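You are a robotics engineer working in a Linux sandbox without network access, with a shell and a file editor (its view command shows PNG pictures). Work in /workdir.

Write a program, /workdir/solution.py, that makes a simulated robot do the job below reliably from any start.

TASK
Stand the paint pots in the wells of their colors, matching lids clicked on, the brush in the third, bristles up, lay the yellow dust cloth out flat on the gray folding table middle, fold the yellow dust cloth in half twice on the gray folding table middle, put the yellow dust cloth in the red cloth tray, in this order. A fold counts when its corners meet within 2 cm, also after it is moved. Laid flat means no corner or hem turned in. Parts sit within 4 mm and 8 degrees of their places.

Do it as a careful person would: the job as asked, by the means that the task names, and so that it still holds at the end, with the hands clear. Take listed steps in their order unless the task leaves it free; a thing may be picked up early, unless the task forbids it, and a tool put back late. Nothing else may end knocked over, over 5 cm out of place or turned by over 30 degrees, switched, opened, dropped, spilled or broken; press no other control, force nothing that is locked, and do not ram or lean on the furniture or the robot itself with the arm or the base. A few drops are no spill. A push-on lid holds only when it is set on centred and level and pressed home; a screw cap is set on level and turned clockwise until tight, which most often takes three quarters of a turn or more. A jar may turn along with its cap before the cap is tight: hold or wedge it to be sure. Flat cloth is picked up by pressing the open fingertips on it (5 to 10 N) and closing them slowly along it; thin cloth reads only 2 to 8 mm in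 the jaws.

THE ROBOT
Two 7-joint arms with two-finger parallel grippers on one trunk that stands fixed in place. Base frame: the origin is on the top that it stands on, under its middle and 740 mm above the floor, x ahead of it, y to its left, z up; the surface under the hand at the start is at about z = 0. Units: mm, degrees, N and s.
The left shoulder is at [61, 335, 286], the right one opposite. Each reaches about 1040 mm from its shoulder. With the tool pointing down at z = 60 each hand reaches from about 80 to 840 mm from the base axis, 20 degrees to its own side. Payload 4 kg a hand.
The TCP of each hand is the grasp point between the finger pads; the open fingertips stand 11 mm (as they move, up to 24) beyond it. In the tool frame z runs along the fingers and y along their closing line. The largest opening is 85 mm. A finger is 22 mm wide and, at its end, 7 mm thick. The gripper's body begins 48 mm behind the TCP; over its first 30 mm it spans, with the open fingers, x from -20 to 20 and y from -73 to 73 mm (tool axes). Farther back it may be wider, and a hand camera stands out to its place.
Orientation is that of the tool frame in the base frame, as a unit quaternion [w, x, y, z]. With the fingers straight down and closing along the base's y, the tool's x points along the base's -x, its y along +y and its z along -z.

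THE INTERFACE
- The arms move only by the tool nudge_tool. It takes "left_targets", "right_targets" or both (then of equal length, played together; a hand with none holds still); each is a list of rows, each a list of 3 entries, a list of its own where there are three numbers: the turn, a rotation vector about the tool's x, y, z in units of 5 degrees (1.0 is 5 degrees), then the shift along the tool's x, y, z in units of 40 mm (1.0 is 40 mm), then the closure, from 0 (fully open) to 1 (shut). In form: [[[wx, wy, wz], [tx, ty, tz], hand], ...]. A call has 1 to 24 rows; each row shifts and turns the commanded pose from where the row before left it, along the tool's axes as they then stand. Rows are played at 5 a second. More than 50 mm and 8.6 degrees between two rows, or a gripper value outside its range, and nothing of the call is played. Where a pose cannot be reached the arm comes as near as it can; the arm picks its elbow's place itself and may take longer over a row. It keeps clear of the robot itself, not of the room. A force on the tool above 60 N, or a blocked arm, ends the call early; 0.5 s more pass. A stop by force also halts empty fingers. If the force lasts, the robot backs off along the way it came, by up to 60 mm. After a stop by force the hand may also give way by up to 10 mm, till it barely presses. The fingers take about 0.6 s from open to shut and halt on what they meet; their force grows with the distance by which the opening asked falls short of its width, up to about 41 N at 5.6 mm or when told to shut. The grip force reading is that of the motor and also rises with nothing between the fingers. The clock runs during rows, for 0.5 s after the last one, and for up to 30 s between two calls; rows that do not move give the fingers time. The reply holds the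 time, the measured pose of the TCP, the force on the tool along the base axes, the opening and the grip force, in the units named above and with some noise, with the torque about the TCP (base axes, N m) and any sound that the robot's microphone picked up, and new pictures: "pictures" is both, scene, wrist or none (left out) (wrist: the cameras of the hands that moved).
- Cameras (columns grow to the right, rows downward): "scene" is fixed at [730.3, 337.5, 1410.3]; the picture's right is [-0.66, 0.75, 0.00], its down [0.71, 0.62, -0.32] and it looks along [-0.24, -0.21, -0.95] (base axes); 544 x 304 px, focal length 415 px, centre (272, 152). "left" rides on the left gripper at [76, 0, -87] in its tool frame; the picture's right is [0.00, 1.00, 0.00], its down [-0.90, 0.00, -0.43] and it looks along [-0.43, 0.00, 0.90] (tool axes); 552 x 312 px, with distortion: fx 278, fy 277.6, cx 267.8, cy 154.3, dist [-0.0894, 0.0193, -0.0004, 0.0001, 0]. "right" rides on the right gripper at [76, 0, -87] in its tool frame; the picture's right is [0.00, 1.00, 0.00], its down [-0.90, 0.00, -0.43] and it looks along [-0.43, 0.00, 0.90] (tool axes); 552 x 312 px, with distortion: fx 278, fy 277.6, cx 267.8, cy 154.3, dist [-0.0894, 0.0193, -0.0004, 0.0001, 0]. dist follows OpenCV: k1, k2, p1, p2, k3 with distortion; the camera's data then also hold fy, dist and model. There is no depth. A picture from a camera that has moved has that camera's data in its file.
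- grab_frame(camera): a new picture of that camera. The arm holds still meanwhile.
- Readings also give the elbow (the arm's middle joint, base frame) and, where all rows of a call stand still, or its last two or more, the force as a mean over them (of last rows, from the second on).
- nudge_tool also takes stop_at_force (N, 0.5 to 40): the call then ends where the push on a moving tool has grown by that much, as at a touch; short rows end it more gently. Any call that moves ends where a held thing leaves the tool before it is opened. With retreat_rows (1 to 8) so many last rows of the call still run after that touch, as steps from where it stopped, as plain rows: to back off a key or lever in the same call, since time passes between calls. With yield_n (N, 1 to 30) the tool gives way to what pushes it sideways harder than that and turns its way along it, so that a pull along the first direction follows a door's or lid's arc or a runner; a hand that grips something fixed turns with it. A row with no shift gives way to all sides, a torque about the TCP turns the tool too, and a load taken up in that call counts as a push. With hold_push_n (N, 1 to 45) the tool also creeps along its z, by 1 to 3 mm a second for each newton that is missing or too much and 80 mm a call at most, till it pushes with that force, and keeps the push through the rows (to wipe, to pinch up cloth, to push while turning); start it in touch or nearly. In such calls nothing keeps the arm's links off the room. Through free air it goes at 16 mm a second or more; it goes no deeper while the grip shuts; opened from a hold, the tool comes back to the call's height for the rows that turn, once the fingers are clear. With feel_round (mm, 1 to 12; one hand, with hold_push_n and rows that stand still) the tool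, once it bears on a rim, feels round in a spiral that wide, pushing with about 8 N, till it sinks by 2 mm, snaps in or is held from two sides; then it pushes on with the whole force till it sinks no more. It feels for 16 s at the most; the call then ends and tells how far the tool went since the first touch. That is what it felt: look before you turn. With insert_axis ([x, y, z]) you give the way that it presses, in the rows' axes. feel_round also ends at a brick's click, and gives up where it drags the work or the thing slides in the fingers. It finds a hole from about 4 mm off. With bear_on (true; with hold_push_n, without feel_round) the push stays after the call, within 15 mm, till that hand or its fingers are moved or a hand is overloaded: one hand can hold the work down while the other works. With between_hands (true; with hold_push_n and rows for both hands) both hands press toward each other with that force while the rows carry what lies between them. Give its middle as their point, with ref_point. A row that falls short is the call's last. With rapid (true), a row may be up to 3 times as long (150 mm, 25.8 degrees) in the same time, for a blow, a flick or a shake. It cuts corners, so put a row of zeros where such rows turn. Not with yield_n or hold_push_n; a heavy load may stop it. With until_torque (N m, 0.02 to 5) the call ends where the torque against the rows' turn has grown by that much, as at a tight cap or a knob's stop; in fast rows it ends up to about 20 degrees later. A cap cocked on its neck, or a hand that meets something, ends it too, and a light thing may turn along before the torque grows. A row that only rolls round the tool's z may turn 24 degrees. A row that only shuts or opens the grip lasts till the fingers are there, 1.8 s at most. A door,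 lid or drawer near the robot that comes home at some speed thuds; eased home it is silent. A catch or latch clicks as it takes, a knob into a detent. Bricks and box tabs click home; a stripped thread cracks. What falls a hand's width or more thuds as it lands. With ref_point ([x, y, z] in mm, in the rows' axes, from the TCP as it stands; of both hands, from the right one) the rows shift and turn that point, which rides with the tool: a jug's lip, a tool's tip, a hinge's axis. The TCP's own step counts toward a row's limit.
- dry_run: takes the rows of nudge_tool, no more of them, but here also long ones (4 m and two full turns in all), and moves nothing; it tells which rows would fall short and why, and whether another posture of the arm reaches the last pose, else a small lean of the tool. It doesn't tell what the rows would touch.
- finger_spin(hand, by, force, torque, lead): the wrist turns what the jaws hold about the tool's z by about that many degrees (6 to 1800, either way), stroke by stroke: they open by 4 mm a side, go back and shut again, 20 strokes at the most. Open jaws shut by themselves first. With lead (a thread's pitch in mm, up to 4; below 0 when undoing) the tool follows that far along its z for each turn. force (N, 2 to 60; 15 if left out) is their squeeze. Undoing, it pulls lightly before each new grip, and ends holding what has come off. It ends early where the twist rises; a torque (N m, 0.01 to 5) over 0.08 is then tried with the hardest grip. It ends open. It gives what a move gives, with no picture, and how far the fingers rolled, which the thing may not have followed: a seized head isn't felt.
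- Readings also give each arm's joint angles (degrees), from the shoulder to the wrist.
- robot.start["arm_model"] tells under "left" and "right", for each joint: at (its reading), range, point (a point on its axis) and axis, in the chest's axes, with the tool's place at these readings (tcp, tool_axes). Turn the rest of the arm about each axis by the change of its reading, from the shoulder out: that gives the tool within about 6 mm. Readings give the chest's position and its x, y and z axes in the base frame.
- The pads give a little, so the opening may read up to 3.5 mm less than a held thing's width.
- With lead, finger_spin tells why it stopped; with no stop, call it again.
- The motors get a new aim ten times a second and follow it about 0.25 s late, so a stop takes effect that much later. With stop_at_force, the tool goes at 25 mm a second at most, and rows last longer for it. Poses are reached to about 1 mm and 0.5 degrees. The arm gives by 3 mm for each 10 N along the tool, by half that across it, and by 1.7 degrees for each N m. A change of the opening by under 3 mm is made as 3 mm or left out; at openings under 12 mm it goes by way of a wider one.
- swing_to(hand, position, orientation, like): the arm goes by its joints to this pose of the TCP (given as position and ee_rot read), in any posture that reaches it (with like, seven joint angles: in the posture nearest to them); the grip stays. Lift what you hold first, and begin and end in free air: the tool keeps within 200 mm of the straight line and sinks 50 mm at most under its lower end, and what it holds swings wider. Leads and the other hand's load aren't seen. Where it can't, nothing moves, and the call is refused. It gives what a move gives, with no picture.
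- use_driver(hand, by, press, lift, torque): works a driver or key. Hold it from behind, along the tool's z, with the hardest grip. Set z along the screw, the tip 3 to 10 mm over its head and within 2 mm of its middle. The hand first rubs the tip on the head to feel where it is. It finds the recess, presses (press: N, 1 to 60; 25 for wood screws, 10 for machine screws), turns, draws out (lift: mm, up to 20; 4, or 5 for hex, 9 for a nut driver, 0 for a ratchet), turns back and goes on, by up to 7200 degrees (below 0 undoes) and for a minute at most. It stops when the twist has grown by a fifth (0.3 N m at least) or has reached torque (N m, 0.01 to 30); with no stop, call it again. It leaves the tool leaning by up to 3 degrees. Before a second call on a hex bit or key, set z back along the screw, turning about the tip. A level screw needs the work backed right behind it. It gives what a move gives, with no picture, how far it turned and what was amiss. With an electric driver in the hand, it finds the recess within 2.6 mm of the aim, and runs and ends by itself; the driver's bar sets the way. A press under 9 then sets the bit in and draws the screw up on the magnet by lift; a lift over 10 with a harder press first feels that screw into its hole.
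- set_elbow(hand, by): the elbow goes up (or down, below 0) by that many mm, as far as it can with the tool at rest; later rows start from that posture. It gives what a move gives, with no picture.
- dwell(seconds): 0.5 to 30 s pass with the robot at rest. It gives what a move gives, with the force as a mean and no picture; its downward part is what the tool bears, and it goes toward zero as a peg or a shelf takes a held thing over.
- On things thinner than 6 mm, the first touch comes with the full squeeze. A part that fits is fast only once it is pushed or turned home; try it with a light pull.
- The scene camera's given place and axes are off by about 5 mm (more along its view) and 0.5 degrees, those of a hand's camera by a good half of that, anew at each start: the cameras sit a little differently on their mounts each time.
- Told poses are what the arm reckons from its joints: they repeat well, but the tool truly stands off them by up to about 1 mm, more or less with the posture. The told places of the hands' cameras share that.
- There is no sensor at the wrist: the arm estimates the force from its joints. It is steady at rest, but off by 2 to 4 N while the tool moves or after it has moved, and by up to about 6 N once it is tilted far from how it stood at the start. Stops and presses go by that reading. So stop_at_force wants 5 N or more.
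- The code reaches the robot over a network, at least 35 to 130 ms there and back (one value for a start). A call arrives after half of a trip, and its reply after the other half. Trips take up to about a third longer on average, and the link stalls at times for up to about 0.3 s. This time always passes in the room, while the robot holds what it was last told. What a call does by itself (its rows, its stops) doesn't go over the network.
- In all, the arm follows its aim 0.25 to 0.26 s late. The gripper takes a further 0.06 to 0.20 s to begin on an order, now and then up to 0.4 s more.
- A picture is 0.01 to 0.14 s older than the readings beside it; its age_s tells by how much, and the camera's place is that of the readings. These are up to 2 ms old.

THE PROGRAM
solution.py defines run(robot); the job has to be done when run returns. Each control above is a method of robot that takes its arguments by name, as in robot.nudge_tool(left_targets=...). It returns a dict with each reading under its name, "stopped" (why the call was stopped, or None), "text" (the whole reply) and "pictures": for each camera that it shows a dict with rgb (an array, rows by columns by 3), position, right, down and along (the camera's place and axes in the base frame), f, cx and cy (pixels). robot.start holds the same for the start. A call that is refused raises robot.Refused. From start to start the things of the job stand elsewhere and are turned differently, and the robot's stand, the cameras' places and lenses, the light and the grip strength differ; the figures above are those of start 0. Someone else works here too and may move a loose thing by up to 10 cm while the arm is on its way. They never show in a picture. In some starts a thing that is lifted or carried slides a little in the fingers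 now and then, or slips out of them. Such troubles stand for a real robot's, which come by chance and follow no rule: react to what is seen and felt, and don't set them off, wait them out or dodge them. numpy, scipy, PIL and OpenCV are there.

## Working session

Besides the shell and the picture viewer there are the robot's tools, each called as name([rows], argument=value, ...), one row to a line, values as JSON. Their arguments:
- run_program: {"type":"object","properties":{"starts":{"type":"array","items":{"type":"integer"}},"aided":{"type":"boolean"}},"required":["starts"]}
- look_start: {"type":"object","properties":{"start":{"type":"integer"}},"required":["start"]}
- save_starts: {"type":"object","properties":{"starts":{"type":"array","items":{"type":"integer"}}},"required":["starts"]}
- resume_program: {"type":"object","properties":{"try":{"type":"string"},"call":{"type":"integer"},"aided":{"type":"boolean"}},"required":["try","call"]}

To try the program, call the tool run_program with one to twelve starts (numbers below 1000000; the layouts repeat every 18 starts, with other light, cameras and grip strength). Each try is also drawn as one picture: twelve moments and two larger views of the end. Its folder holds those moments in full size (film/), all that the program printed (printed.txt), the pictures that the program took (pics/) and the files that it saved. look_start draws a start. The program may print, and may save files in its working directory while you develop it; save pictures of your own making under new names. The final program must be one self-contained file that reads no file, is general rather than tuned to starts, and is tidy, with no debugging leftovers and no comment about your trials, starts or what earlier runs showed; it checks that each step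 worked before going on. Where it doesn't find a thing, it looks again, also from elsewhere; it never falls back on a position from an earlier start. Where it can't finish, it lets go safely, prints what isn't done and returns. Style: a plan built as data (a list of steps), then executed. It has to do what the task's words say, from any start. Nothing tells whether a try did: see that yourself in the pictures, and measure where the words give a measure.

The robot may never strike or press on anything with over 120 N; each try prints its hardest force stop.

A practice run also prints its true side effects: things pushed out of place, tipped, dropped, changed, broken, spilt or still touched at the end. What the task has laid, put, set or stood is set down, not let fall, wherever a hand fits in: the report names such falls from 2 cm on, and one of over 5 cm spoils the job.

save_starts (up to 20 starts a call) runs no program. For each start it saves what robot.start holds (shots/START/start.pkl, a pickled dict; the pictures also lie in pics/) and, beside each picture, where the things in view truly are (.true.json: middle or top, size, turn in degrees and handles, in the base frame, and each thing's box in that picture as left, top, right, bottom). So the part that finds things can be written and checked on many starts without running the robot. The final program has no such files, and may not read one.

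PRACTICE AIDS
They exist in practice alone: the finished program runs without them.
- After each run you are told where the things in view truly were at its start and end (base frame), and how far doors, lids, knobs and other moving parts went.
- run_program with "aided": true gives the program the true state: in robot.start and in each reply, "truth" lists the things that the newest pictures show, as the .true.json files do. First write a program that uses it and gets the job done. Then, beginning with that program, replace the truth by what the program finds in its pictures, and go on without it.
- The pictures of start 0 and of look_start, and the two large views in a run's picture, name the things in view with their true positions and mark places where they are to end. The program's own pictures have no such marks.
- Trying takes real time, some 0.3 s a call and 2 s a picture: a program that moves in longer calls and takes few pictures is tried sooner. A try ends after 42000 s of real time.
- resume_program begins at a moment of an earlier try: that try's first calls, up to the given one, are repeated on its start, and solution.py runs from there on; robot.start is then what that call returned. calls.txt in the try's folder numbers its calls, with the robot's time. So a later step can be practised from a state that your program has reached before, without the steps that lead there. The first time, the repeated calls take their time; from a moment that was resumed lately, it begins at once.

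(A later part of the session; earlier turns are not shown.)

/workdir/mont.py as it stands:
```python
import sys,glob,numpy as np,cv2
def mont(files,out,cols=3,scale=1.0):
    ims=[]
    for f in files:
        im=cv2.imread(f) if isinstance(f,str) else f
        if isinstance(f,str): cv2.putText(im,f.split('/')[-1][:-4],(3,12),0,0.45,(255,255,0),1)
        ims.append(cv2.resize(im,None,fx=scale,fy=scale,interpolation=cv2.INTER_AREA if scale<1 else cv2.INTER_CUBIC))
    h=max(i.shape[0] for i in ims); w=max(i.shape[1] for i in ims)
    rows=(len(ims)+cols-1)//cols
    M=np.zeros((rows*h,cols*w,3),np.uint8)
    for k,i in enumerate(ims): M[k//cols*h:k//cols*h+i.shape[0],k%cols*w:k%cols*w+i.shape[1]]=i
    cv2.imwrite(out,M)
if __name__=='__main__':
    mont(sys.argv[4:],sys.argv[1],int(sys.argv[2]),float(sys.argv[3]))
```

```bash
cd /workdir && cat src/a_core.py src/b_plan.py
```

```text
import contextlib
import dataclasses
import itertools
import math

import cv2
import numpy as np
from scipy import ndimage, optimize
from scipy.spatial.transform import Rotation

FULL_OPEN = 85.0
CAMERA_TILT = 25.5
CAMERA_PLACE = np.array([76.0, 0.0, -87.0])
WRIST_TO_TCP = 309.5
GIVE = 0.3                      # mm that the arm gives along the tool for each newton


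class Trouble(Exception):
    """A step cannot go on as planned."""


# ---------------------------------------------------------------- geometry
# A hand's pose is seven numbers: x, y, z of the TCP, the heading of the tool's x (the camera's side),
# the lean of the fingers toward the base's x and y, in degrees, and the opening.

def unit(v):
    v = np.asarray(v, float)
    return v / max(np.linalg.norm(v), 1e-9)


def apart(a, b):
    return float(np.linalg.norm(np.asarray(a)[:2] - np.asarray(b)[:2]))


def heading(degrees):
    return np.array([math.cos(math.radians(degrees)), math.sin(math.radians(degrees))])


def bearing(v):
    return math.degrees(math.atan2(v[1], v[0]))


def wrap(degrees, period=360.0):
    return (degrees + period / 2) % period - period / 2


def across(v):
    return np.array([-v[1], v[0]])


def spun(v, degrees):
    """Vectors in the plane, turned anticlockwise."""
    c, s = heading(degrees)
    return np.asarray(v, float) @ np.array([[c, s], [-s, c]])


def pose(xy, z, yaw, lean=(0.0, 0.0), opening=FULL_OPEN):
    return np.array([xy[0], xy[1], z, yaw, lean[0], lean[1], opening], float)


def axes_of(p):
    """The tool's axes, as columns, for one pose or an array of poses."""
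    flat = np.radians(np.reshape(p, (-1, 7))[:, 3:6])
    zero = np.zeros(len(flat))
    c, s = np.cos(flat[:, 0]), np.sin(flat[:, 0])
    upright = np.stack([c, s, zero, s, -c, zero, zero, zero, zero - 1], 1).reshape(-1, 3, 3)
    lean = Rotation.from_rotvec(np.c_[flat[:, 2], -flat[:, 1], zero]).as_matrix()
    return (lean @ upright).reshape(np.shape(p)[:-1] + (3, 3))


def pose_of(position, axes, near_yaw, opening):
    z = axes[:, 2]
    lean = unit(z[:2]) * math.degrees(math.acos(np.clip(-z[2], -1, 1)))
    upright = Rotation.from_rotvec([-lean[1], lean[0], 0.0], degrees=True).as_matrix() @ axes
    return pose(position, position[2], near_yaw + wrap(bearing(upright[:, 0]) - near_yaw), lean, opening)


def moved(p, dxy=(0.0, 0.0), dz=0.0, opening=None):
    p = p + np.array([dxy[0], dxy[1], dz, 0, 0, 0, 0.0])
    if opening is not None:
        p[6] = opening
    return p


def tip_reach(opening):
    """How far the fingertips stand beyond the TCP at this opening."""
    return 24.0 - 0.935 * (56.94 - np.sqrt(57.15 ** 2 - (opening / 2 - 4.9) ** 2))


def tip_pose(xy, z, yaw, lean=(0.0, 0.0), opening=0.0):
    """The pose that puts the middle between the fingertips at this place."""
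    return by_tips(pose(xy, z, yaw, lean, opening))


def by_tips(poses):
    """Poses given by the place of the fingertips, as poses of the TCP."""
    poses = np.array(poses)
    poses[..., :3] -= axes_of(poses)[..., 2] * tip_reach(poses[..., 6, None])
    return poses


def tip_of(p):
    return p[:3] + axes_of(p)[:, 2] * tip_reach(p[6])


def view_pose(xy, height, yaw, tilt=CAMERA_TILT, opening=FULL_OPEN):
    """The pose whose camera looks at this place from this height: straight down at the full tilt."""
    p = pose(np.asarray(xy)[:2] + heading(yaw) * height * math.tan(math.radians(CAMERA_TILT - tilt)),
             height, yaw, heading(yaw) * tilt, opening)
    p[:3] -= axes_of(p) @ CAMERA_PLACE
    return p


def rows_between(a, b, step=45.0, angle=8.0):
    d = b - a
    return max(np.linalg.norm(d[:3]) / step, math.hypot(d[3], 1.3 * np.linalg.norm(d[4:6])) / angle)


# ---------------------------------------------------------------- the arms

class Kinematics:
    """An arm's joints, worked for many postures at once."""

    def __init__(self, model, chest, chest_axes, sign):
        frame = np.array(chest_axes, float).T
        self.sign = sign
        self.rest = np.radians(model["at"])
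        self.limits = np.array(model["range"], float)
        self.points = np.array(model["point"]) @ frame.T + chest
        self.axes = np.array([unit(a) for a in model["axis"]]) @ frame.T
        self.skews = np.array([np.cross(np.eye(3), a) for a in self.axes])
        self.tcp = frame @ model["tcp"] + chest
        self.tool = Rotation.from_matrix(frame @ np.array(model["tool_axes"]).T).as_matrix()
        self.foot, self.shoulder = self.points[0], self.points[1]
        self.upper = np.linalg.norm(self.points[3] - self.points[1])
        self.fore = np.linalg.norm(self.points[5] - self.points[3])

    def forward(self, q):
        """For each posture: the TCP, the tool's axes, and each joint's point and axis."""
        rot, shift = np.tile(np.eye(3), (len(q), 1, 1)), np.zeros((len(q), 3))
        points, axes = np.empty((len(q), 7, 3)), np.empty((len(q), 7, 3))
        for i, skew in enumerate(self.skews):
            points[:, i], axes[:, i] = rot @ self.points[i] + shift, rot @ self.axes[i]
            angle = (q[:, i] - self.rest[i])[:, None, None]
            rot = rot @ (np.eye(3) + np.sin(angle) * skew + (1 - np.cos(angle)) * (skew @ skew))
            shift = points[:, i] - rot @ self.points[i]
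        return rot @ self.tcp + shift, rot @ self.tool, points, axes

    def follow(self, q, poses, rounds=3):
        """The postures that the least joint motion reaches, their joints' points, and the misses in mm."""
        goal, q = axes_of(poses), q.copy()
        for left in range(rounds, -1, -1):
            tcp, tool, points, axes = self.forward(q)
            twist = np.cross(tool, goal, axis=1).sum(2) / 2
            miss = np.c_[poses[:, :3] - tcp, 200 * twist]
            size = np.linalg.norm(miss, axis=1)
            if not left or size.max() < 1:
                return q, points, size
            jac = np.concatenate([np.cross(axes, tcp[:, None] - points), 200 * axes], 2)
            miss *= np.minimum(1, 120 / np.maximum(size, 1e-6))[:, None]
            q += (jac @ np.linalg.solve(jac.transpose(0, 2, 1) @ jac + 60 * np.eye(6), miss[..., None]))[..., 0]

    def upright(self, poses):
        """The postures with the elbow up that reach these poses."""
        z = axes_of(poses)[:, :, 2]
        arm = poses[:, :3] - WRIST_TO_TCP * z - self.shoulder
        span = np.clip(np.linalg.norm(arm, axis=1), abs(self.upper - self.fore) + 1, self.upper + self.fore - 1)
        azimuth = np.arctan2(arm[:, 1], arm[:, 0])
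        lift = np.arctan2(np.hypot(arm[:, 0], arm[:, 1]), arm[:, 2]) - np.arccos(
            (self.upper ** 2 + span ** 2 - self.fore ** 2) / (2 * self.upper * span))
        bend = np.arccos((span ** 2 - self.upper ** 2 - self.fore ** 2) / (2 * self.upper * self.fore))
        pitch = np.arctan2(z[:, 0] * np.cos(azimuth) + z[:, 1] * np.sin(azimuth), z[:, 2]) % (2 * np.pi)
        roll = -self.sign * (np.radians(poses[:, 3]) - azimuth)
        q = np.c_[-self.sign * azimuth, lift, 0 * lift, bend, 0 * lift, pitch - lift - bend, roll]
        return self.follow(q, poses, 12)[0]


class Hand:
    """One arm: its model, its newest readings and the pose that it was last told."""

    def __init__(self, side, start):
        self.side = side
        self.sign = 1 if side == "left" else -1
        self.model = Kinematics(start["arm_model"][side], np.array(start["chest position"]), start["chest axes"],
                                self.sign)
        self.read(start)
        self.aim = moved(self.pose, opening=FULL_OPEN)

    def read(self, reply):
        def get(name):
            return np.array(reply[f"{self.side}_{name}"], float)

        w, x, y, z = get("ee_rot")
        self.joints = np.radians(get("joint angles"))
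        self.force = get("wrist_force")
        self.opening = float(get("gripper_width"))
        rolled = self.joints.copy()
        rolled[[4, 6]] = 0
        axes = self.model.forward(rolled[None])[3][0]
        yaw = wrap(bearing(axes[5]) - 90) - self.sign * math.degrees(
            self.joints[6] + self.joints[4] * math.cos(self.joints[5]))
        self.pose = pose_of(get("position"), Rotation.from_quat([x, y, z, w]).as_matrix(), yaw, self.opening)

    def outward(self, xy):
        """The heading from the shoulder to this place: the middle of the wrist's range there."""
        return bearing(np.asarray(xy)[:2] - self.model.shoulder[:2])

    def yaws(self, xy, yaw, period=180.0):
        """The headings, whole periods from this one, that lie in the wrist's range at this place."""
        middle = self.outward(xy)
        first = middle + wrap(yaw - middle, period)
        count = int(180 / period) + 1
        return [first + k * period for k in range(-count, count + 1) if abs(first + k * period - middle) < 165]


class Path:
    """Rows for one hand or both, gathered before they are played."""

    def __init__(self, *hands):
        self.hands = hands
        self.rows = {hand: [hand.aim] for hand in hands}

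    def ends(self):
        return [self.rows[hand][-1] for hand in self.hands]

    def to(self, *goals, speed=220.0, rows=1):
        """Straight on to one pose for each hand, at most at this speed in mm/s."""
        count = max([rows] + [math.ceil(rows_between(a, b, speed / 5) - 1e-6) for a, b in zip(self.ends(), goals)])
        for hand, start, goal in zip(self.hands, self.ends(), goals):
            self.rows[hand] += [start + (goal - start) * i / count for i in range(1, count + 1)]
        return self

    def through(self, keys, speed=220.0):
        """On through a list of poses for each hand, without halting at them."""
        keys = np.array([np.vstack([start, way]) for start, way in zip(self.ends(), keys)])
        legs = [max(rows_between(a, b, speed / 5) for a, b in zip(keys[:, i], keys[:, i + 1])) + 1e-6
                for i in range(keys.shape[1] - 1)]
        marks = np.r_[0, np.cumsum(legs)]
        times = np.linspace(0, marks[-1], math.ceil(marks[-1]) + 1)[1:]
        for hand, way in zip(self.hands, keys):
            self.rows[hand] += list(np.array([np.interp(times, marks, column) for column in way.T]).T)
        return self

    def up(self, dz, **how):
        return self.to(*[moved(p, dz=dz) for p in self.ends()], **how)

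    def grip(self, opening, rows=1):
        return self.to(*[moved(p, opening=opening) for p in self.ends()], rows=rows)

    def wait(self, rows):
        return self.to(*self.ends(), rows=rows)


# ---------------------------------------------------------------- rehearsing a motion

FORBIDDEN = 100.0               # the cost from which a way is not gone
SAFE_HEIGHT = 130.0             # fingertips this high pass over all that stands on the table

# Balls that cover the hand, in the tool's axes: x, y when shut, y gained for each mm of opening, z, radius.
FINGER_BALLS = np.array([(x, s * y, s * 0.5, z, r) for s in (-1, 1) for x, y, z, r in (
    (-6, 3, -5, 5), (6, 3, -5, 5), (-5, 5, -18, 7), (5, 5, -18, 7), (0, 9, -32, 11), (0, 16, -48, 15))])
PALM_BALLS = np.array([(0, -41, -0.14, -68, 22), (0, 41, 0.14, -68, 22), (0, 0, 0, -75, 28), (0, 0, 0, -115, 44),
                       (0, 0, 0, -160, 46), (0, 0, 0, -210, 46), (0, 0, 0, -260, 48), (0, 0, 0, -310, 54),
                       (78, 0, 0, -97, 33), (45, 0, 0, -120, 30)])
HAND_BALLS = np.vstack([FINGER_BALLS, PALM_BALLS])
COLUMN_HEIGHTS = np.arange(30.0, 300, 50)
BALL_RADII = np.r_[HAND_BALLS[:, 4], [48.0] * 4, [54.0] * 6, [52.0] * len(COLUMN_HEIGHTS)]
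OUTER = slice(0, len(HAND_BALLS))
COARSE = np.r_[4, 10, len(FINGER_BALLS):len(BALL_RADII)]
COARSE_RADII = BALL_RADII[COARSE] + np.r_[18, 18, [0] * (len(COARSE) - 2)]
# The robot's own middle: its foot, the plate on it, the mast and the head.
TRUNK_BALLS = np.array([(0, 0, 15, 54), (45, 0, 98, 36), (0, 0, 98, 40), (-50, 0, 98, 40), (-100, 0, 98, 45)]
                       + [(-0.27 * z, 0, 100 + z, 32) for z in range(40, 800, 45)] + [(-220, 0, 950, 130)], float)


def hand_balls(poses):
    opening = poses[..., 6, None]
    z = HAND_BALLS[:, 3] + (np.arange(len(HAND_BALLS)) < len(FINGER_BALLS)) * tip_reach(opening)
    local = np.stack([HAND_BALLS[:, 0] + 0 * z, HAND_BALLS[:, 1] + HAND_BALLS[:, 2] * opening, z], -1)
    return poses[..., None, :3] + local @ np.swapaxes(axes_of(poses), -1, -2)


def arm_balls(model, poses, points):
    shoulder, elbow, wrist = (points[..., i, None, :] for i in (1, 3, 5))
    column = np.c_[np.tile(model.foot[:2], (len(COLUMN_HEIGHTS), 1)), COLUMN_HEIGHTS]
    return np.concatenate([hand_balls(poses),
                           wrist + (elbow - wrist) * np.linspace(0.2, 0.8, 4)[:, None],
                           elbow + (shoulder - elbow) * np.linspace(0, 0.85, 6)[:, None],
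                           np.broadcast_to(column, poses.shape[:-1] + column.shape)], -2)


def gap_between(a, a_radii, b, b_radii):
    """The least gap between two sets of balls, over all leading axes."""
    square = (a ** 2).sum(-1)[..., :, None] + (b ** 2).sum(-1)[..., None, :] - 2 * a @ np.swapaxes(b, -1, -2)
    return (np.sqrt(np.maximum(square, 0)) - a_radii[:, None] - b_radii).min((-1, -2))


def block(a, b, radius, height):
    """Something that stands on the table: a line in the plane, a radius round it, and its height."""
    return np.array([a[0], a[1], b[0], b[1], radius, height], float)


def plan_gap(xy, blocks):
    """How far each point lies from each block's outline, seen from above."""
    start, line = blocks[:, :2], blocks[:, 2:4] - blocks[:, :2]
    offset = np.asarray(xy)[..., None, :2] - start
    along = np.clip((offset * line).sum(-1) / np.maximum((line ** 2).sum(-1), 1e-9), 0, 1)
    return np.linalg.norm(offset - along[..., None] * line, axis=-1) - blocks[:, 4]


def block_gap(balls, radii, blocks):
    if not len(blocks):
        return np.full(balls.shape[:-2], 1e3)
    blocks = np.array(blocks)
    side, above = plan_gap(balls, blocks), balls[..., 2, None] - blocks[:, 5]
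    gap = np.hypot(np.maximum(side, 0), np.maximum(above, 0)) + np.minimum(np.maximum(side, above), 0)
    return (gap - radii[:, None]).min((-1, -2))


def squeeze(margin, hard, easy):
    """A cost that is nothing with an easy margin, 1 at the hard limit and forbidding beyond it."""
    short = np.maximum(easy - margin, 0) / (easy - hard)
    return np.where(margin < hard, FORBIDDEN * short, short ** 2)


LEANS = np.array([[(x, y) for y in range(-40, 41, 8)] for x in range(-32, 33, 8)], float)


def lean_strains(hand, tips, leans):
    """How hard it comes to the arm to have its fingertips at each place with each of that place's leans."""
    angle = np.radians(np.linalg.norm(leans, axis=-1, keepdims=True))
    back = np.concatenate([-np.radians(leans) * np.sinc(angle / np.pi), np.cos(angle)], -1)
    arm = tips[:, None, None] + back * (WRIST_TO_TCP + 24) - hand.model.shoulder
    span, aside = np.linalg.norm(arm, axis=-1), np.linalg.norm(arm[..., :2], axis=-1)
    trunk = gap_between(tips[:, None, None, None] + back[..., None, :] * np.array([[110.0], [220.0], [330.0]]),
                        np.full(3, 52.0), TRUNK_BALLS[:9, :3], TRUNK_BALLS[:9, 3])
    return sum((np.maximum(short, 0) / scale) ** 2 for short, scale in (
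        (280 - span, 14), (span - 695, 14), (190 - aside, 40), (35 - trunk, 12), (angle[..., 0] - 0.72, 0.03)))


def easy_leans(tips, wishes):
    """For each hand and place of its fingertips, a lean near the wished one that keeps the arm at ease.

    Hands that are near each other splay apart, and lean alike along the line between them."""
    first, last = (tips[hand][:, :2] for hand in (list(tips)[0], list(tips)[-1]))
    span = np.linalg.norm(last - first, axis=1)[:, None, None, None]
    line = np.where(span > 1, (last - first)[:, None, None] / np.maximum(span, 1), [1.0, 0.0])
    grid = LEANS[..., :1] * line + LEANS[..., 1:] * line[..., ::-1] * [-1, 1]
    costs, splays = {}, {}
    for hand, side in zip(tips, (1, -1)):
        splays[hand] = line * side * np.clip((160 - span) / 6, 0, 12) * (span > 1)
        costs[hand] = lean_strains(hand, tips[hand], grid + splays[hand]) \
            + ((grid - wishes[:, None, None]) ** 2).sum(-1) / 15 ** 2
    shared = sum(cost.min(2, keepdims=True) for cost in costs.values())
    leans = {}
    for hand, cost in costs.items():
        cost = np.where(span[..., 0] < 200, cost - cost.min(2, keepdims=True) + shared, cost)
        weight = np.exp(-4 * (cost - cost.min((1, 2), keepdims=True)))[..., None]
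        leans[hand] = (weight * grid).sum((1, 2)) / weight.sum((1, 2)) + splays[hand][:, 0, 0]
    return leans


class Rehearsal:
    """Ways that one hand might go, each a list of key poses, tried on the arm's model."""

    def __init__(self, hand, ways, blocks, from_here=False, steps=3, leaving=False):
        self.ways = np.array(ways)
        model = hand.model
        share = np.arange(1, steps + 1)[:, None] / steps
        legs = self.ways[:, :-1, None] + np.diff(self.ways, axis=1)[:, :, None] * share
        poses = np.concatenate([self.ways[:, :1], legs.reshape(len(ways), -1, 7)], 1)
        q = np.tile(hand.joints, (len(ways), 1)) if from_here else model.upright(poses[:, 0])
        joints, points, misses = [], [], []
        poses = poses[:, int(leaving):]
        for i in range(poses.shape[1]):
            q, at, miss = model.follow(q, poses[:, i], 6)
            joints.append(q), points.append(at), misses.append(miss)
        self.joints = np.degrees(np.stack(joints, 1))
        balls = arm_balls(model, poses, np.stack(points, 1))
        self.balls = balls[:, :, COARSE]
        room = np.minimum(self.joints - model.limits[:, 0], model.limits[:, 1] - self.joints).min(1)
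        own = len(BALL_RADII) - len(COLUMN_HEIGHTS) - 1
        self.parts = {
            "reach": squeeze(-np.max(misses, 0), -6.0, -2.0),
            "joints": squeeze(room, np.array([8, 8, 8, 2.5, 8, 3, 7]), np.array([40, 30, 60, 14, 50, 15, 35])).sum(1),
            "trunk": squeeze(gap_between(self.balls, COARSE_RADII, TRUNK_BALLS[:, :3], TRUNK_BALLS[:, 3]).min(1), 8, 35),
            "column": squeeze(gap_between(balls[:, :, OUTER], BALL_RADII[OUTER], balls[:, :, own:],
                                          BALL_RADII[own:]).min(1), 15, 45),
            "things": 3 * squeeze(block_gap(balls[:, :, OUTER], BALL_RADII[OUTER], blocks).min(1), 1.5, 14),
            "table": squeeze((balls[:, :, len(FINGER_BALLS):own, 2] - BALL_RADII[len(FINGER_BALLS):own]).min((1, 2)), 8, 25)}
        self.cost = sum(self.parts.values())

    def clear_of(self, balls):
        return squeeze(gap_between(self.balls, COARSE_RADII, balls, COARSE_RADII).min(1), 10, 45)


class Body:
    """The robot's controls."""

    def __init__(self, robot):
        self.robot = robot
        self.left, self.right = self.hands = [Hand(side, robot.start) for side in ("left", "right")]
        self.reply = robot.start
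        self.heard = ""
        self.blocks = lambda: []

    def other(self, hand):
        return self.right if hand is self.left else self.left

    def take(self, reply):
        self.reply = reply
        self.heard += reply["text"]
        for hand in self.hands:
            hand.read(reply)
        return reply["stopped"]

    @staticmethod
    def row(a, b):
        axes = axes_of(a)
        spin = Rotation.from_matrix(axes.T @ axes_of(b)).as_rotvec(degrees=True) / 5
        return [spin.tolist(), (axes.T @ (b[:3] - a[:3]) / 40).tolist(), float(np.clip(1 - b[6] / FULL_OPEN, 0, 1))]

    def play(self, path, **options):
        """Plays a path; tells why it stopped early, or None."""
        count = len(path.rows[path.hands[0]]) - 1
        for first in range(0, count, 24):
            rows = {hand: path.rows[hand][first:first + 25] for hand in path.hands}
            targets = {hand.side + "_targets": [self.row(a, b) for a, b in zip(poses, poses[1:])]
                       for hand, poses in rows.items()}
            stopped = self.take(self.robot.nudge_tool(**targets, **options))
            for hand, poses in rows.items():
                hand.aim = poses[-1]
                if stopped or "hold_push_n" in options or rows_between(hand.aim, hand.pose, 1.6, 1.0) > 1:
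                    down = axes_of(hand.pose)[:, 2]
                    load = -float(hand.force @ down)
                    hand.aim = moved(hand.pose, opening=hand.aim[6])
                    hand.aim[:3] += down * GIVE * (load if load > 4 and not stopped else 0)
            if stopped:
                return stopped
        return None

    def standing(self, hand):
        """The balls that cover an arm where it is."""
        return arm_balls(hand.model, hand.pose[None], hand.model.forward(hand.joints[None])[2])[0, COARSE]

    def rate(self, ways, from_here=False, blocks=None):
        """The cost of each way. Where both hands have ways, those of the same number are gone together."""
        blocks = self.blocks() if blocks is None else blocks
        trials = [Rehearsal(hand, some, blocks, from_here) for hand, some in ways.items()]
        return sum(trial.cost for trial in trials) + (2 * trials[0].clear_of(trials[1].balls) if trials[1:] else 0)

    def polish(self, ways, stiffness, rounds=5, count=36):
        """Searches at random for leans that make these ways easier; the fingertips keep their places.

        For each key, the stiffness is the cost of ten degrees; the first key keeps its lean. Gives the cost and the ways."""
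        random = np.random.default_rng(0)
        tips = {hand: np.array([np.r_[tip_of(p), p[3:]] for p in way]) for hand, way in ways.items()}
        places = np.linspace(0, 4, len(stiffness))[:, None]
        blend = np.maximum(0, 1 - abs(places - np.arange(1, 5)))
        blend[1:, 0] = np.maximum(blend[1:, 0], places[1:, 0] < 1)
        best, spread = np.zeros((len(ways), 4, 2)), 9.0
        for _ in range(rounds):
            shape = (count,) + best.shape
            draws = best + spread * (random.normal(size=shape) * 0.6 + random.normal(size=(count, 1, 4, 2)) * 0.7) \
                * (random.random((count, 1, 4, 1)) < 0.7)
            draws[0] = best
            offsets = np.zeros((count, len(ways), len(stiffness), 7))
            offsets[..., 4:6] = blend @ draws
            tried = {hand: by_tips(keys + offsets[:, i]) for i, (hand, keys) in enumerate(tips.items())}
            costs = self.rate(tried) + ((offsets / 10) ** 2).sum((1, 3)) @ stiffness
            i = np.argmin(costs)
            best, spread = draws[i], spread * (0.9 if costs[i] > FORBIDDEN else 0.6)
        return float(costs[i]), {hand: keys[i] for hand, keys in tried.items()}

    def swing(self, hand, goal):
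        """Goes by the joints to this pose, with the elbow up; tells what hindered it, or None."""
        x, y, z, w = Rotation.from_matrix(axes_of(goal)).as_quat()
        like = np.degrees(hand.model.upright(goal[None])[0])
        try:
            stopped = self.take(self.robot.swing_to(hand=hand.side, position=goal[:3].tolist(),
                                                    orientation=[w, x, y, z], like=like.tolist()))
        except self.robot.Refused as refusal:
            return str(refusal)
        hand.aim = moved(hand.pose, opening=hand.aim[6])
        return stopped

    def right_elbow(self, hand):
        """Brings an elbow that has drifted sideways back up."""
        if abs(math.degrees(hand.joints[2])) > 22:
            with contextlib.suppress(self.robot.Refused):
                self.take(self.robot.set_elbow(hand=hand.side, by=150))

    def rest_pose(self, hand):
        return pose((350, 430), 260, 0, opening=hand.aim[6]) if hand is self.left else \
            pose((290, -270), 260, 20, opening=hand.aim[6])

    def routes(self, hand, goal):
        """Ways of five keys from where the hand is to the goal: at once, early or late, over the top or by the side."""
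        start, rest = hand.aim, self.rest_pose(hand)
        quarters = [start + (goal - start) * i / 4 for i in range(5)]
        bow = np.outer([0, 0.8, 1, 0.8, 0], np.eye(7)[2] * 90)
        out = np.outer([0, 0.8, 1, 0.8, 0], np.r_[heading(hand.outward(quarters[2])) * 110, np.zeros(5)])
        rest[3] = quarters[2][3]
        ways = np.array([quarters, quarters + bow, quarters + out, quarters + out + bow,
                         [start, quarters[2], goal, goal, goal], [start, start, start, quarters[2], goal],
                         [start, rest, rest, rest, goal], [start, rest, goal, goal, goal]])
        lengths = [sum(rows_between(a, b) for a, b in zip(way, way[1:])) for way in ways]
        return ways, np.array(lengths) / 25 + [0, 0.1, 0.1, 0.2, 0.3, 0.3, 0.3, 0.3]

    def best_route(self, goals):
        """The best routes of the left and the right hand to their goals, and their cost."""
        routes = [self.routes(hand, goals[hand]) for hand in self.hands]
        trials = [Rehearsal(hand, ways, self.blocks(), True, leaving=True) for hand, (ways, _) in zip(self.hands, routes)]
        left, right = (trial.cost + (trial.joints[:, -1, 2] / 60) ** 2 + extra for trial, (_, extra) in zip(trials, routes))
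        gaps = gap_between(trials[0].balls[:, None], COARSE_RADII, trials[1].balls[None], COARSE_RADII)
        total = left[:, None] + right + 2 * squeeze(gaps[:, :, 1:].min(2), 8, 45)
        i, j = np.unravel_index(np.argmin(total), total.shape)
        return (routes[0][0][i], routes[1][0][j]), float(total[i, j])

    def travel(self, goals):
        """Takes the hands through free air to these poses; a hand with no goal gives way if it must."""
        low = [hand for hand in goals if tip_of(hand.aim)[2] < SAFE_HEIGHT - 25 and apart(hand.aim, goals[hand]) > 40]
        if low:
            self.play(Path(*low).to(*[moved(hand.aim, dz=SAFE_HEIGHT - tip_of(hand.aim)[2]) for hand in low]))
        ways, cost = self.best_route({hand: goals.get(hand, hand.aim) for hand in self.hands})
        if len(goals) == 1 and cost > 2:
            aside = self.best_route({hand: goals.get(hand, self.rest_pose(hand)) for hand in self.hands})
            ways, cost = min((ways, cost), (aside[0], aside[1] + 0.5), key=lambda choice: choice[1])
        if cost < FORBIDDEN:
            moving = {hand: way for hand, way in zip(self.hands, ways) if hand in goals or np.ptp(way, axis=0).any()}
            stopped = self.play(Path(*moving).through(moving.values()))
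        else:
            stopped = self.swing_round(goals)
        if stopped:
            raise Trouble(f"the way is barred: {stopped}")
        for hand in goals:
            self.right_elbow(hand)

    def swing_round(self, goals):
        """Reaches the goals by the joints and by way of the rest poses, where no straight route serves."""
        for hand in sorted(self.hands, key=lambda hand: -hand.sign * hand.aim[1]):
            if rows_between(hand.aim, self.rest_pose(hand)) > 0.5:
                self.swing(hand, self.rest_pose(hand))
        ways, cost = self.best_route({hand: goals.get(hand, hand.aim) for hand in self.hands})
        if cost < FORBIDDEN:
            return self.play(Path(*self.hands).through(ways))
        for hand, goal in goals.items():
            stopped = self.swing(hand, moved(goal, dz=max(0.0, SAFE_HEIGHT + 30 - tip_of(goal)[2])))
            if stopped:
                return stopped
        return self.play(Path(*goals).to(*goals.values()))
```

```bash
cd /workdir && cat src/f_cloth.py src/dev.py show.py close.py raw.py
```

```text
# ---------------------------------------------------------------- handling the cloth
# Every move with the cloth is of one kind: pinch it, let it hang, glide it onto the table and let go.
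# Held by two corners it spreads out. Held by the ends of its middle line it falls in half, corner on corner.

CLOTH = np.array([330.0, 270.0])
MIDDLE_SIZE = 400.0
ROBOT_BLOCKS = [block((0, 0), (0, 0), 50, 60), block((0, 0), (42, 0), 32, 110),
                block((61, 335), (61, 335), 54, 300), block((61, -335), (61, -335), 54, 300)]


@dataclasses.dataclass
class Grip:
    """A place to pinch: the fingers close along the heading, give or take the play in degrees."""
    xy: np.ndarray
    heading: float
    opening: float
    play: float = 0.0
    height: float = 2.0
    doubt: float = 0.0
    roll: float = None          # a scoop: the finger ahead stands still, the other comes to it and ends so far rolled
    upright: float = 12.0       # the lean that costs one

    @property
    def held(self):
        return self.xy + heading(self.heading) * self.opening / 2 * (self.roll is not None)

    def stroke(self, low, opening):
        """The pose at this opening of a scoop that began in the pose low."""
        ahead = heading(self.heading)
        level = math.degrees(math.asin(min(0.45, self.height / (opening + 7))))
        roll = level + max(0.0, self.roll - 25) * (1 - opening / self.opening) ** 2
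        c, s = heading(roll)
        z = max(self.height, (opening + 7) * s) - s * opening / 2
        side = across(ahead)
        return tip_pose(self.held - ahead * c * opening / 2, z, low[3], side * (low[4:6] @ side) + ahead * roll, opening)


@dataclasses.dataclass
class Hold:
    """How the cloth hangs from its grips, and how it is to lie behind them when it has landed."""
    grips: list
    span: float                 # between the hands when the cloth is taut
    drop: float                 # from the fingertips down to the hem
    lead: float                 # of the cloth beyond the hands, ahead and to the sides
    body: float = None          # held by an edge: the heading from it into the cloth
    after: object = None        # from the corners of the landed cloth to the holds that may come next
    release: tuple = (10.0, 0.0)
    flip: bool = False
    width: float = None
    bias: float = 0.0           # so much more cloth goes to the half that lands below


def rectangle(centre, course, length, width):
    return np.asarray(centre) + spun(np.array([[1, 1], [1, -1], [-1, -1], [-1, 1]]) * [length / 2, width / 2], course)


def glide(drop):
    """Distances ahead and heights of the fingertips that lay a hanging cloth out behind them, hem first."""
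    return np.array([(0, drop + 18), (70, drop - 22), (drop / 2 + 58, drop / 2), (drop + 14, 32), (drop + 36, 0)])


class ClothHandler:
    def __init__(self, body, middle):
        self.body = body
        self.middle = middle

    @staticmethod
    def pinch_ways(hand, grip):
        """The ways down onto a grip, with their costs."""
        ways, costs = [], []
        for turn in (0.0, -grip.play, grip.play)[:3 if grip.play else 1]:
            for yaw in hand.yaws(grip.xy, grip.heading + 90 + turn):
                for lean in (0, -4, 4, -10, 10, -20, 20):
                    low = tip_pose(grip.xy + heading(yaw) * lean * 0.4, grip.height + abs(lean) * 0.17, yaw,
                                   heading(yaw) * lean, grip.opening)
                    if grip.roll is not None:
                        low = moved(grip.stroke(low, grip.opening), dz=abs(lean) * 0.17)
                    ways.append([moved(low, dz=SAFE_HEIGHT), moved(low, dz=40), low])
                    costs.append((turn / 30) ** 2 + (lean / grip.upright) ** 2)
        return np.array(ways), np.array(costs)

    def pinches(self, grips, keep=3):
        """The cheapest ways to take the grips, no two of them alike in their wrists' turns: (cost, {hand: (grip, way)})."""
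        found = []
        for hands in itertools.permutations(self.body.hands, len(grips)):
            options = [self.pinch_ways(hand, grip) for hand, grip in zip(hands, grips)]
            trials = [Rehearsal(hand, ways, self.body.blocks(), steps=1) for hand, (ways, _) in zip(hands, options)]
            costs = [trial.cost + extra for trial, (_, extra) in zip(trials, options)]
            picks = np.array(list(itertools.product(*[np.argsort(cost)[:10] for cost in costs])))
            total = sum(cost[pick] for cost, pick in zip(costs, picks.T))
            if len(hands) == 2:
                gaps = gap_between(trials[0].balls[picks[:, 0]], COARSE_RADII, trials[1].balls[picks[:, 1]], COARSE_RADII)
                total = total + 2 * squeeze(gaps.min(1), 10, 45)
            seen = []
            for i in np.argsort(total):
                ways = [trial.ways[pick] for trial, pick in zip(trials, picks[i])]
                yaws = np.array([way[0, 3] for way in ways])
                if total[i] < FORBIDDEN and all(abs(yaws - other).max() > 90 for other in seen):
                    seen.append(yaws)
                    found.append((float(total[i]), dict(zip(hands, zip(grips, ways)))))
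        return sorted(found, key=lambda option: option[0])[:keep]

    def outside(self, corners):
        """The share of a rectangle that lies outside the table's middle."""
        u, v = (share.reshape(-1, 1) for share in np.meshgrid(*[np.linspace(0.03, 0.97, 12)] * 2))
        points = corners[..., :1, :] + u * (corners[..., 1:2, :] - corners[..., :1, :]) \
            + v * (corners[..., 3:, :] - corners[..., :1, :])
        return np.clip((abs(points - self.middle).max(-1) - MIDDLE_SIZE / 2) / 24 + 0.5, 0, 1).mean(-1)

    def landings(self, hold):
        """Places to land the cloth on: rows of cost, the hands' last x and y, and their course; and the cloth's corners."""
        length, width, run = hold.drop + hold.lead, hold.width or hold.span + 2 * hold.lead, glide(hold.drop)[-1, 0]
        shifts = np.array([(x, y) for x in range(-40, 161, 20) for y in range(-120, 121, 30)], float)
        blocks = np.array(ROBOT_BLOCKS + self.body.blocks())
        swept = np.array([(u, v) for u in np.linspace(-run, hold.lead, 9) for v in np.linspace(-0.5, 0.5, 9) * width])
        rows, corners = [], []
        for course in range(-180, 180, 15):
            centres = self.middle + shifts
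            ends = centres + heading(course) * (length / 2 - hold.lead)
            shapes = centres[:, None] + rectangle((0, 0), course, length, width)
            room = plan_gap(ends[:, None] + spun(swept, course), blocks).min((1, 2))
            cost = 25 * self.outside(shapes) + (shifts ** 2).sum(1) / 130 ** 2 + 2 * squeeze(room, 4, 25)
            best = np.argsort(cost)[[0, 1, 2, 4, 7, 11, 17, 25]]
            rows.append(np.c_[cost[best], ends[best], np.full(len(best), course)]), corners.append(shapes[best])
        rows, corners = np.vstack(rows), np.vstack(corners)
        return rows[rows[:, 0] < FORBIDDEN], corners[rows[:, 0] < FORBIDDEN]

    @staticmethod
    def flights(hold, taken, ends, courses, profile):
        """For each landing, each hand's keys from the pinch to the end of the glide, and how far the cloth turns."""
        places = np.array([grip.held for grip, _ in taken.values()])
        centre = places.mean(0)
        line = bearing(places[0] - places[-1]) if len(places) == 2 else hold.body + 90
        if hold.body is None:
            turns = wrap(courses - line - 90, 180)
        else:
            ahead = line + 90 + 180 * (abs(wrap(line + 90 - hold.body)) < 90)
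            turns = wrap(courses - ahead - 180 * hold.flip)
        ahead_of = np.array([heading(course) for course in courses])
        high = hold.drop + 45
        flights = {}
        for (hand, (grip, way)), side in zip(taken.items(), (1, -1) if len(places) == 2 else (0,)):
            half = np.array([[heading(line + turn * share) * side for share in (0, 0, 0.33, 0.67, 1) + (1,) * len(profile)]
                             for turn in turns])
            keys = np.zeros(half.shape[:2] + (7,))
            start = ends - ahead_of * profile[-1, 0]
            keys[:, :5, :2] = centre + (start - centre)[:, None] * np.array([0, 0, 0.33, 0.67, 1])[:, None]
            keys[:, 5:, :2] = start[:, None] + ahead_of[:, None] * profile[:, :1]
            keys[:, :, :2] += half * hold.span / 2
            keys[:, 0, :2] = grip.held
            keys[:, :, 2] = np.r_[min(110.0, hold.drop / 2), [high] * 4, profile[:-1, 1], profile[-1, 1] + hold.release[0]]
            twist = 0.0
            if hold.body is not None and side and grip.roll is None:
                inward = bearing(-heading(line) * side - heading(ahead))
                twist = wrap(inward - grip.heading)
                twist -= hold.flip * side * wrap(line - ahead)
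            keys[:, :, 3] = way[-1, 3] + turns[:, None] * np.r_[0, 0, 0.33, 0.67, [1] * (1 + len(profile))] \
                + twist * np.r_[0, 0.5, [1] * (3 + len(profile))]
            flights[hand] = keys
        wishes = ahead_of[:, None] * hold.release[1] * np.r_[[0] * (2 + len(profile)), 0.4, 0.9, 1][:, None]
        leans = easy_leans({hand: keys[:, :, :3].reshape(-1, 3) for hand, keys in flights.items()}, wishes.reshape(-1, 2))
        for hand, (_, way) in taken.items():
            keys = flights[hand]
            keys[:, :, 4:6] = leans[hand].reshape(wishes.shape)
            keys[:, 0, 4:6] = (keys[:, 0, 4:6] + way[-1, 4:6]) / 2
            flights[hand] = np.concatenate([np.tile(way[-1], (len(turns), 1, 1)), by_tips(keys)], 1)
            flights[hand][:, :2, :2] -= np.array([heading(angle) for angle in courses - turns])[:, None] * hold.bias
        return flights, turns

    def plan(self, hold, landings=None, profile=None):
        """The best pinch and flight for a hold: (cost, the pinch, each hand's keys, the landed cloth's corners)."""
        rows, shapes = self.landings(hold) if landings is None else landings
        profile = glide(hold.drop) if profile is None else profile
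        found, near = [], []
        for cost, taken in self.pinches(hold.grips):
            flights, turns = self.flights(hold, taken, rows[:, 1:3], rows[:, 3], profile)
            total = cost + rows[:, 0] + (turns / 120) ** 2
            easy = np.ones(len(rows), bool)
            for hand, keys in flights.items():
                azimuth = np.degrees(np.arctan2(*(keys[:, :, 1::-1] - hand.model.shoulder[1::-1]).transpose(2, 0, 1)))
                easy &= abs(keys[:, :, 3] - azimuth).max(1) < 185
            picks = np.flatnonzero(easy)[np.argsort(total[easy])[:48]]
            if len(picks):
                rated = total[picks] + self.body.rate({hand: keys[picks] for hand, keys in flights.items()})
                found += [(value, taken, {hand: keys[i] for hand, keys in flights.items()}, shapes[i])
                          for value, i in zip(rated, picks) if value < FORBIDDEN]
                near += [(value, total[i], taken, {hand: keys[i] for hand, keys in flights.items()}, shapes[i])
                         for value, i in zip(rated, picks)]
        if not found:
            for _, cost, taken, flights, shape in sorted(near, key=lambda option: option[0])[:3]:
                value, flights = self.body.polish(flights, np.r_[[0.02] * (len(profile) + 4), 0.1, 0.3])
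                found += [(cost + value, taken, flights, shape)] * bool(cost + value < FORBIDDEN)
        best, tried = None, []
        for value, *rest in sorted(found, key=lambda option: option[0]):
            if len(tried) == 16 or best and value >= best[0] - 0.3:
                break
            if any(abs(rest[2] - shape).max() < 45 for shape in tried):
                continue
            tried.append(rest[2])
            if hold.after:
                value += min(FORBIDDEN / 2, hold.after(rest[2]))
            if not best or value < best[0]:
                best = (value, *rest)
        return best

    def ease(self, grips):
        """The cost of taking these grips."""
        return min([FORBIDDEN] + [cost for cost, _ in self.pinches(grips, 1)])

    def pinch(self, taken, flights, watch=lambda stage: None):
        body, hands = self.body, list(taken)
        grips = [grip for grip, _ in taken.values()]
        low = [flights[hand][0] for hand in hands]
        body.travel({hand: moved(p, dz=SAFE_HEIGHT) for hand, p in zip(hands, low)})
        body.play(Path(*hands).to(*[moved(p, dz=14) for p in low]).to(*[moved(p, dz=1) for p in low], rows=2))
        body.play(Path(*hands).wait(4), hold_push_n=7)
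        watch("a")
        path = Path(*hands)
        if grips[0].roll is None:
            path.grip(14, 2)
        else:
            for opening in np.arange(grips[0].opening - 3.5, 6, -3.5):
                path.to(*[grip.stroke(p, opening) + moved(hand.aim - p, opening=0) for hand, grip, p in zip(hands, grips, low)])
        body.play(path.grip(0), hold_push_n=7)
        watch("b")
        body.play(Path(*hands).up(25, speed=60))
        watch("c")

    def fly(self, flights):
        hands, keys = list(flights), [k[1:] for k in flights.values()]
        path = Path(*hands).through([k[:1] for k in keys], 130).through([k[1:6] for k in keys], 190).wait(4)
        return self.body.play(path) or self.body.play(
            Path(*hands).through([k[6:8] for k in keys], 150).through([k[8:] for k in keys], 90))

    def let_go(self, hands, opening):
        self.body.play(Path(*hands).grip(opening, 2).wait(2).up(40, speed=110).up(70))

# ---------------------------------------------------------------- DEV
import pickle, time, os
np.set_printoptions(precision=1, suppress=True, linewidth=200)
_play, _swing = Body.play, Body.swing
START = int(os.getcwd().split('start')[-1].split('_')[0]) if 'start' in os.getcwd().split('/')[-1] else -1
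def log(*a):
    with open('log.txt', 'a') as f: print(*a, file=f)
def _state(self, h, want):
    log('    ', h.side[0], ' '.join(f'{v:.1f}' for v in h.pose), '| err', ' '.join(f'{v:.1f}' for v in (h.pose - want)[:4]), '| F', ' '.join(f'{v:.1f}' for v in h.force), '| q', *np.degrees(h.joints).round().astype(int))
def _text(self):
    extra = [l for l in self.reply['text'].split('\n') if not l.startswith(('left', 'right', 'chest', 'clock', 'stopped', 'stops so'))]
    if extra: log('     TEXT', extra)
def _logged(self, path, **o):
    t = time.time(); want = dict(zip(path.hands, path.ends()))
    r = _play(self, path, **o)
    log(f"[{self.reply['clock']:.1f}] rows {len(path.rows[path.hands[0]])-1} real {time.time()-t:.0f} {o or ''} {(r or '')[:110]}")
    for h in path.hands: _state(self, h, want[h])
    _text(self)
    return r
def _swung(self, hand, goal):
    t = time.time(); r = _swing(self, hand, goal)
    log(f"[{self.reply['clock']:.1f}] SWING real {time.time()-t:.0f} {r or ''}"); _state(self, hand, goal); _text(self)
    return r
_elbow = Body.right_elbow
def _elbowed(self, hand):
    q = hand.joints.copy(); t = self.reply['clock']; _elbow(self, hand)
    if t != self.reply['clock']: log(f"[{self.reply['clock']:.1f}] ELBOW from", np.degrees(q).round()); _state(self, hand, hand.aim); _text(self)
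Body.play, Body.swing, Body.right_elbow = _logged, _swung, _elbowed
SHOTS = []
def truth(body, camera='scene', tag=''):
    r = body.robot.grab_frame(camera=camera)
    T = {t['name']: t for t in r.get('truth', [])}
    SHOTS.append(dict(tag=tag, camera=camera, pic=r['pictures'][camera], truth=T, opening={h.side: h.opening for h in body.hands}))
    pickle.dump(SHOTS, open('shots.pkl', 'wb'))
    c = T.get('yellow dust cloth')
    if c: log('CLOTH', tag, np.array(c['own_corners']).astype(int).tolist(), 'open', c['lies_open'], 'top', c['top_z'])
    return T
def corners(body, camera='scene', tag=''):
    return np.array(truth(body, camera, tag)['yellow dust cloth']['own_corners'])
import sys,glob,pickle,numpy as np,cv2
from mont import mont
def project(pic,P):
    R=np.array([pic['right'],pic['down'],pic['along']]); c=(np.asarray(P,float)-pic['position'])@R.T
    x=c[...,:2]/c[...,2:]
    if 'dist' in pic:
        k=pic['dist']; r2=(x**2).sum(-1,keepdims=True); x=x*(1+k[0]*r2+k[1]*r2**2)
    return x*[pic['f'],pic.get('fy',pic['f'])]+[pic['cx'],pic['cy']]
def cloth_view(sh,label,half=220,res=1.25,centre=None):
    c=sh['truth'].get('yellow dust cloth')
    if centre is None: centre=c['centre'] if c else (220,60)
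    g=np.arange(-half,half,res); X,Y=np.meshgrid(centre[0]-g,centre[1]-g,indexing='ij')
    uv=project(sh['pic'],np.dstack([X,Y,0*X])).astype('f4')
    im=cv2.remap(sh['pic']['rgb'][...,::-1].copy(),uv[...,0],uv[...,1],cv2.INTER_CUBIC)
    im=np.clip(im*1.4,0,255).astype('u1')
    if c:
        o=sh['pic']['position']
        for k,p in enumerate(c['own_corners']):
            p=np.array(p); p=o+(p-o)*o[2]/(o[2]-p[2])
            q=(int((centre[1]-p[1]+half)/res),int((centre[0]-p[0]+half)/res)); cv2.circle(im,q,2,(255,0,0),-1); cv2.putText(im,str(k),(q[0]+4,q[1]),0,.4,(255,255,255),1)
        label+=f" {c['lies_open']} top{c['top_z']:.0f}"
    cv2.putText(im,label,(3,12),0,.45,(255,255,0),1)
    return im
if __name__=='__main__':
    run,tags,half,res,cols=sys.argv[1],sys.argv[2].split(','),float(sys.argv[3]),float(sys.argv[4]),int(sys.argv[5])
    only=sys.argv[6:] 
    ims=[]
    for d in sorted(glob.glob(f'runs/{run}_start*'),key=lambda s:int(s.split('start')[1].split('_')[0])):
        if only and d.split('start')[1] not in only: continue
        import os
        if not os.path.exists(d+'/shots.pkl'): continue
        for sh in pickle.load(open(d+'/shots.pkl','rb')):
            if sh['tag'] in tags and sh['camera']!='scene': ims.append(cloth_view(sh,d.split('start')[1]+' '+sh['tag'],half,res))
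    mont(ims,'v/a.png',cols)
import sys,pickle,numpy as np,cv2
from mont import mont
run,tags,starts=sys.argv[1],sys.argv[2].split(','),sys.argv[3:]
ims=[]
for s in starts:
    S=pickle.load(open(f'runs/{run}_start{s}/shots.pkl','rb'))
    for t in tags:
        t,_,k=t.partition(':'); L=[sh for sh in S if sh['tag']==t]
        if len(L)<=int(k or 0): ims.append(np.zeros((9,9,3),'u1')); continue
        sh=L[int(k or 0)]; im=sh['pic']['rgb'][110:260,168:368,::-1]
        im=cv2.resize(np.clip(im*1.3,0,255).astype('u1'),None,fx=1.6,fy=1.6,interpolation=cv2.INTER_CUBIC)
        cv2.putText(im,f"{s} {t} {sh['camera'][0]} {sh['opening'].get(sh['camera'],0)}",(3,12),0,.45,(255,0,0),1); ims.append(im)
mont(ims,'v/a.png',6)
import sys,pickle,numpy as np,cv2
from mont import mont
run,tags,cols,scale,starts=sys.argv[1],sys.argv[2].split(','),int(sys.argv[3]),float(sys.argv[4]),sys.argv[5:]
ims=[]
import glob
if not starts: starts=sorted([d.split('start')[1] for d in glob.glob(f'runs/{run}_start*')],key=lambda s:int(s.split('_')[0]))
for s in starts:
    S=pickle.load(open(f'runs/{run}_start{s}/shots.pkl','rb'))
    for t in tags:
        t,_,k=t.partition(':'); L=[sh for sh in S if sh['tag']==t]
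        if len(L)<=int(k or 0): ims.append(np.zeros((9,9,3),'u1')); continue
        sh=L[int(k or 0)]; im=sh['pic']['rgb'][...,::-1]
        im=cv2.resize(np.clip(im*1.3,0,255).astype('u1'),None,fx=scale,fy=scale,interpolation=cv2.INTER_CUBIC if scale>1 else cv2.INTER_AREA)
        cv2.putText(im,f"{s} {t} {sh['camera'][0]} {sh['opening'].get(sh['camera'],0)}",(3,12),0,.45,(255,0,0),1); ims.append(im)
mont(ims,'v/a.png',cols)
```

```bash
cd /workdir && python3 show.py 012 fold2,tray 130 1 6
```

```text
(no output)
```

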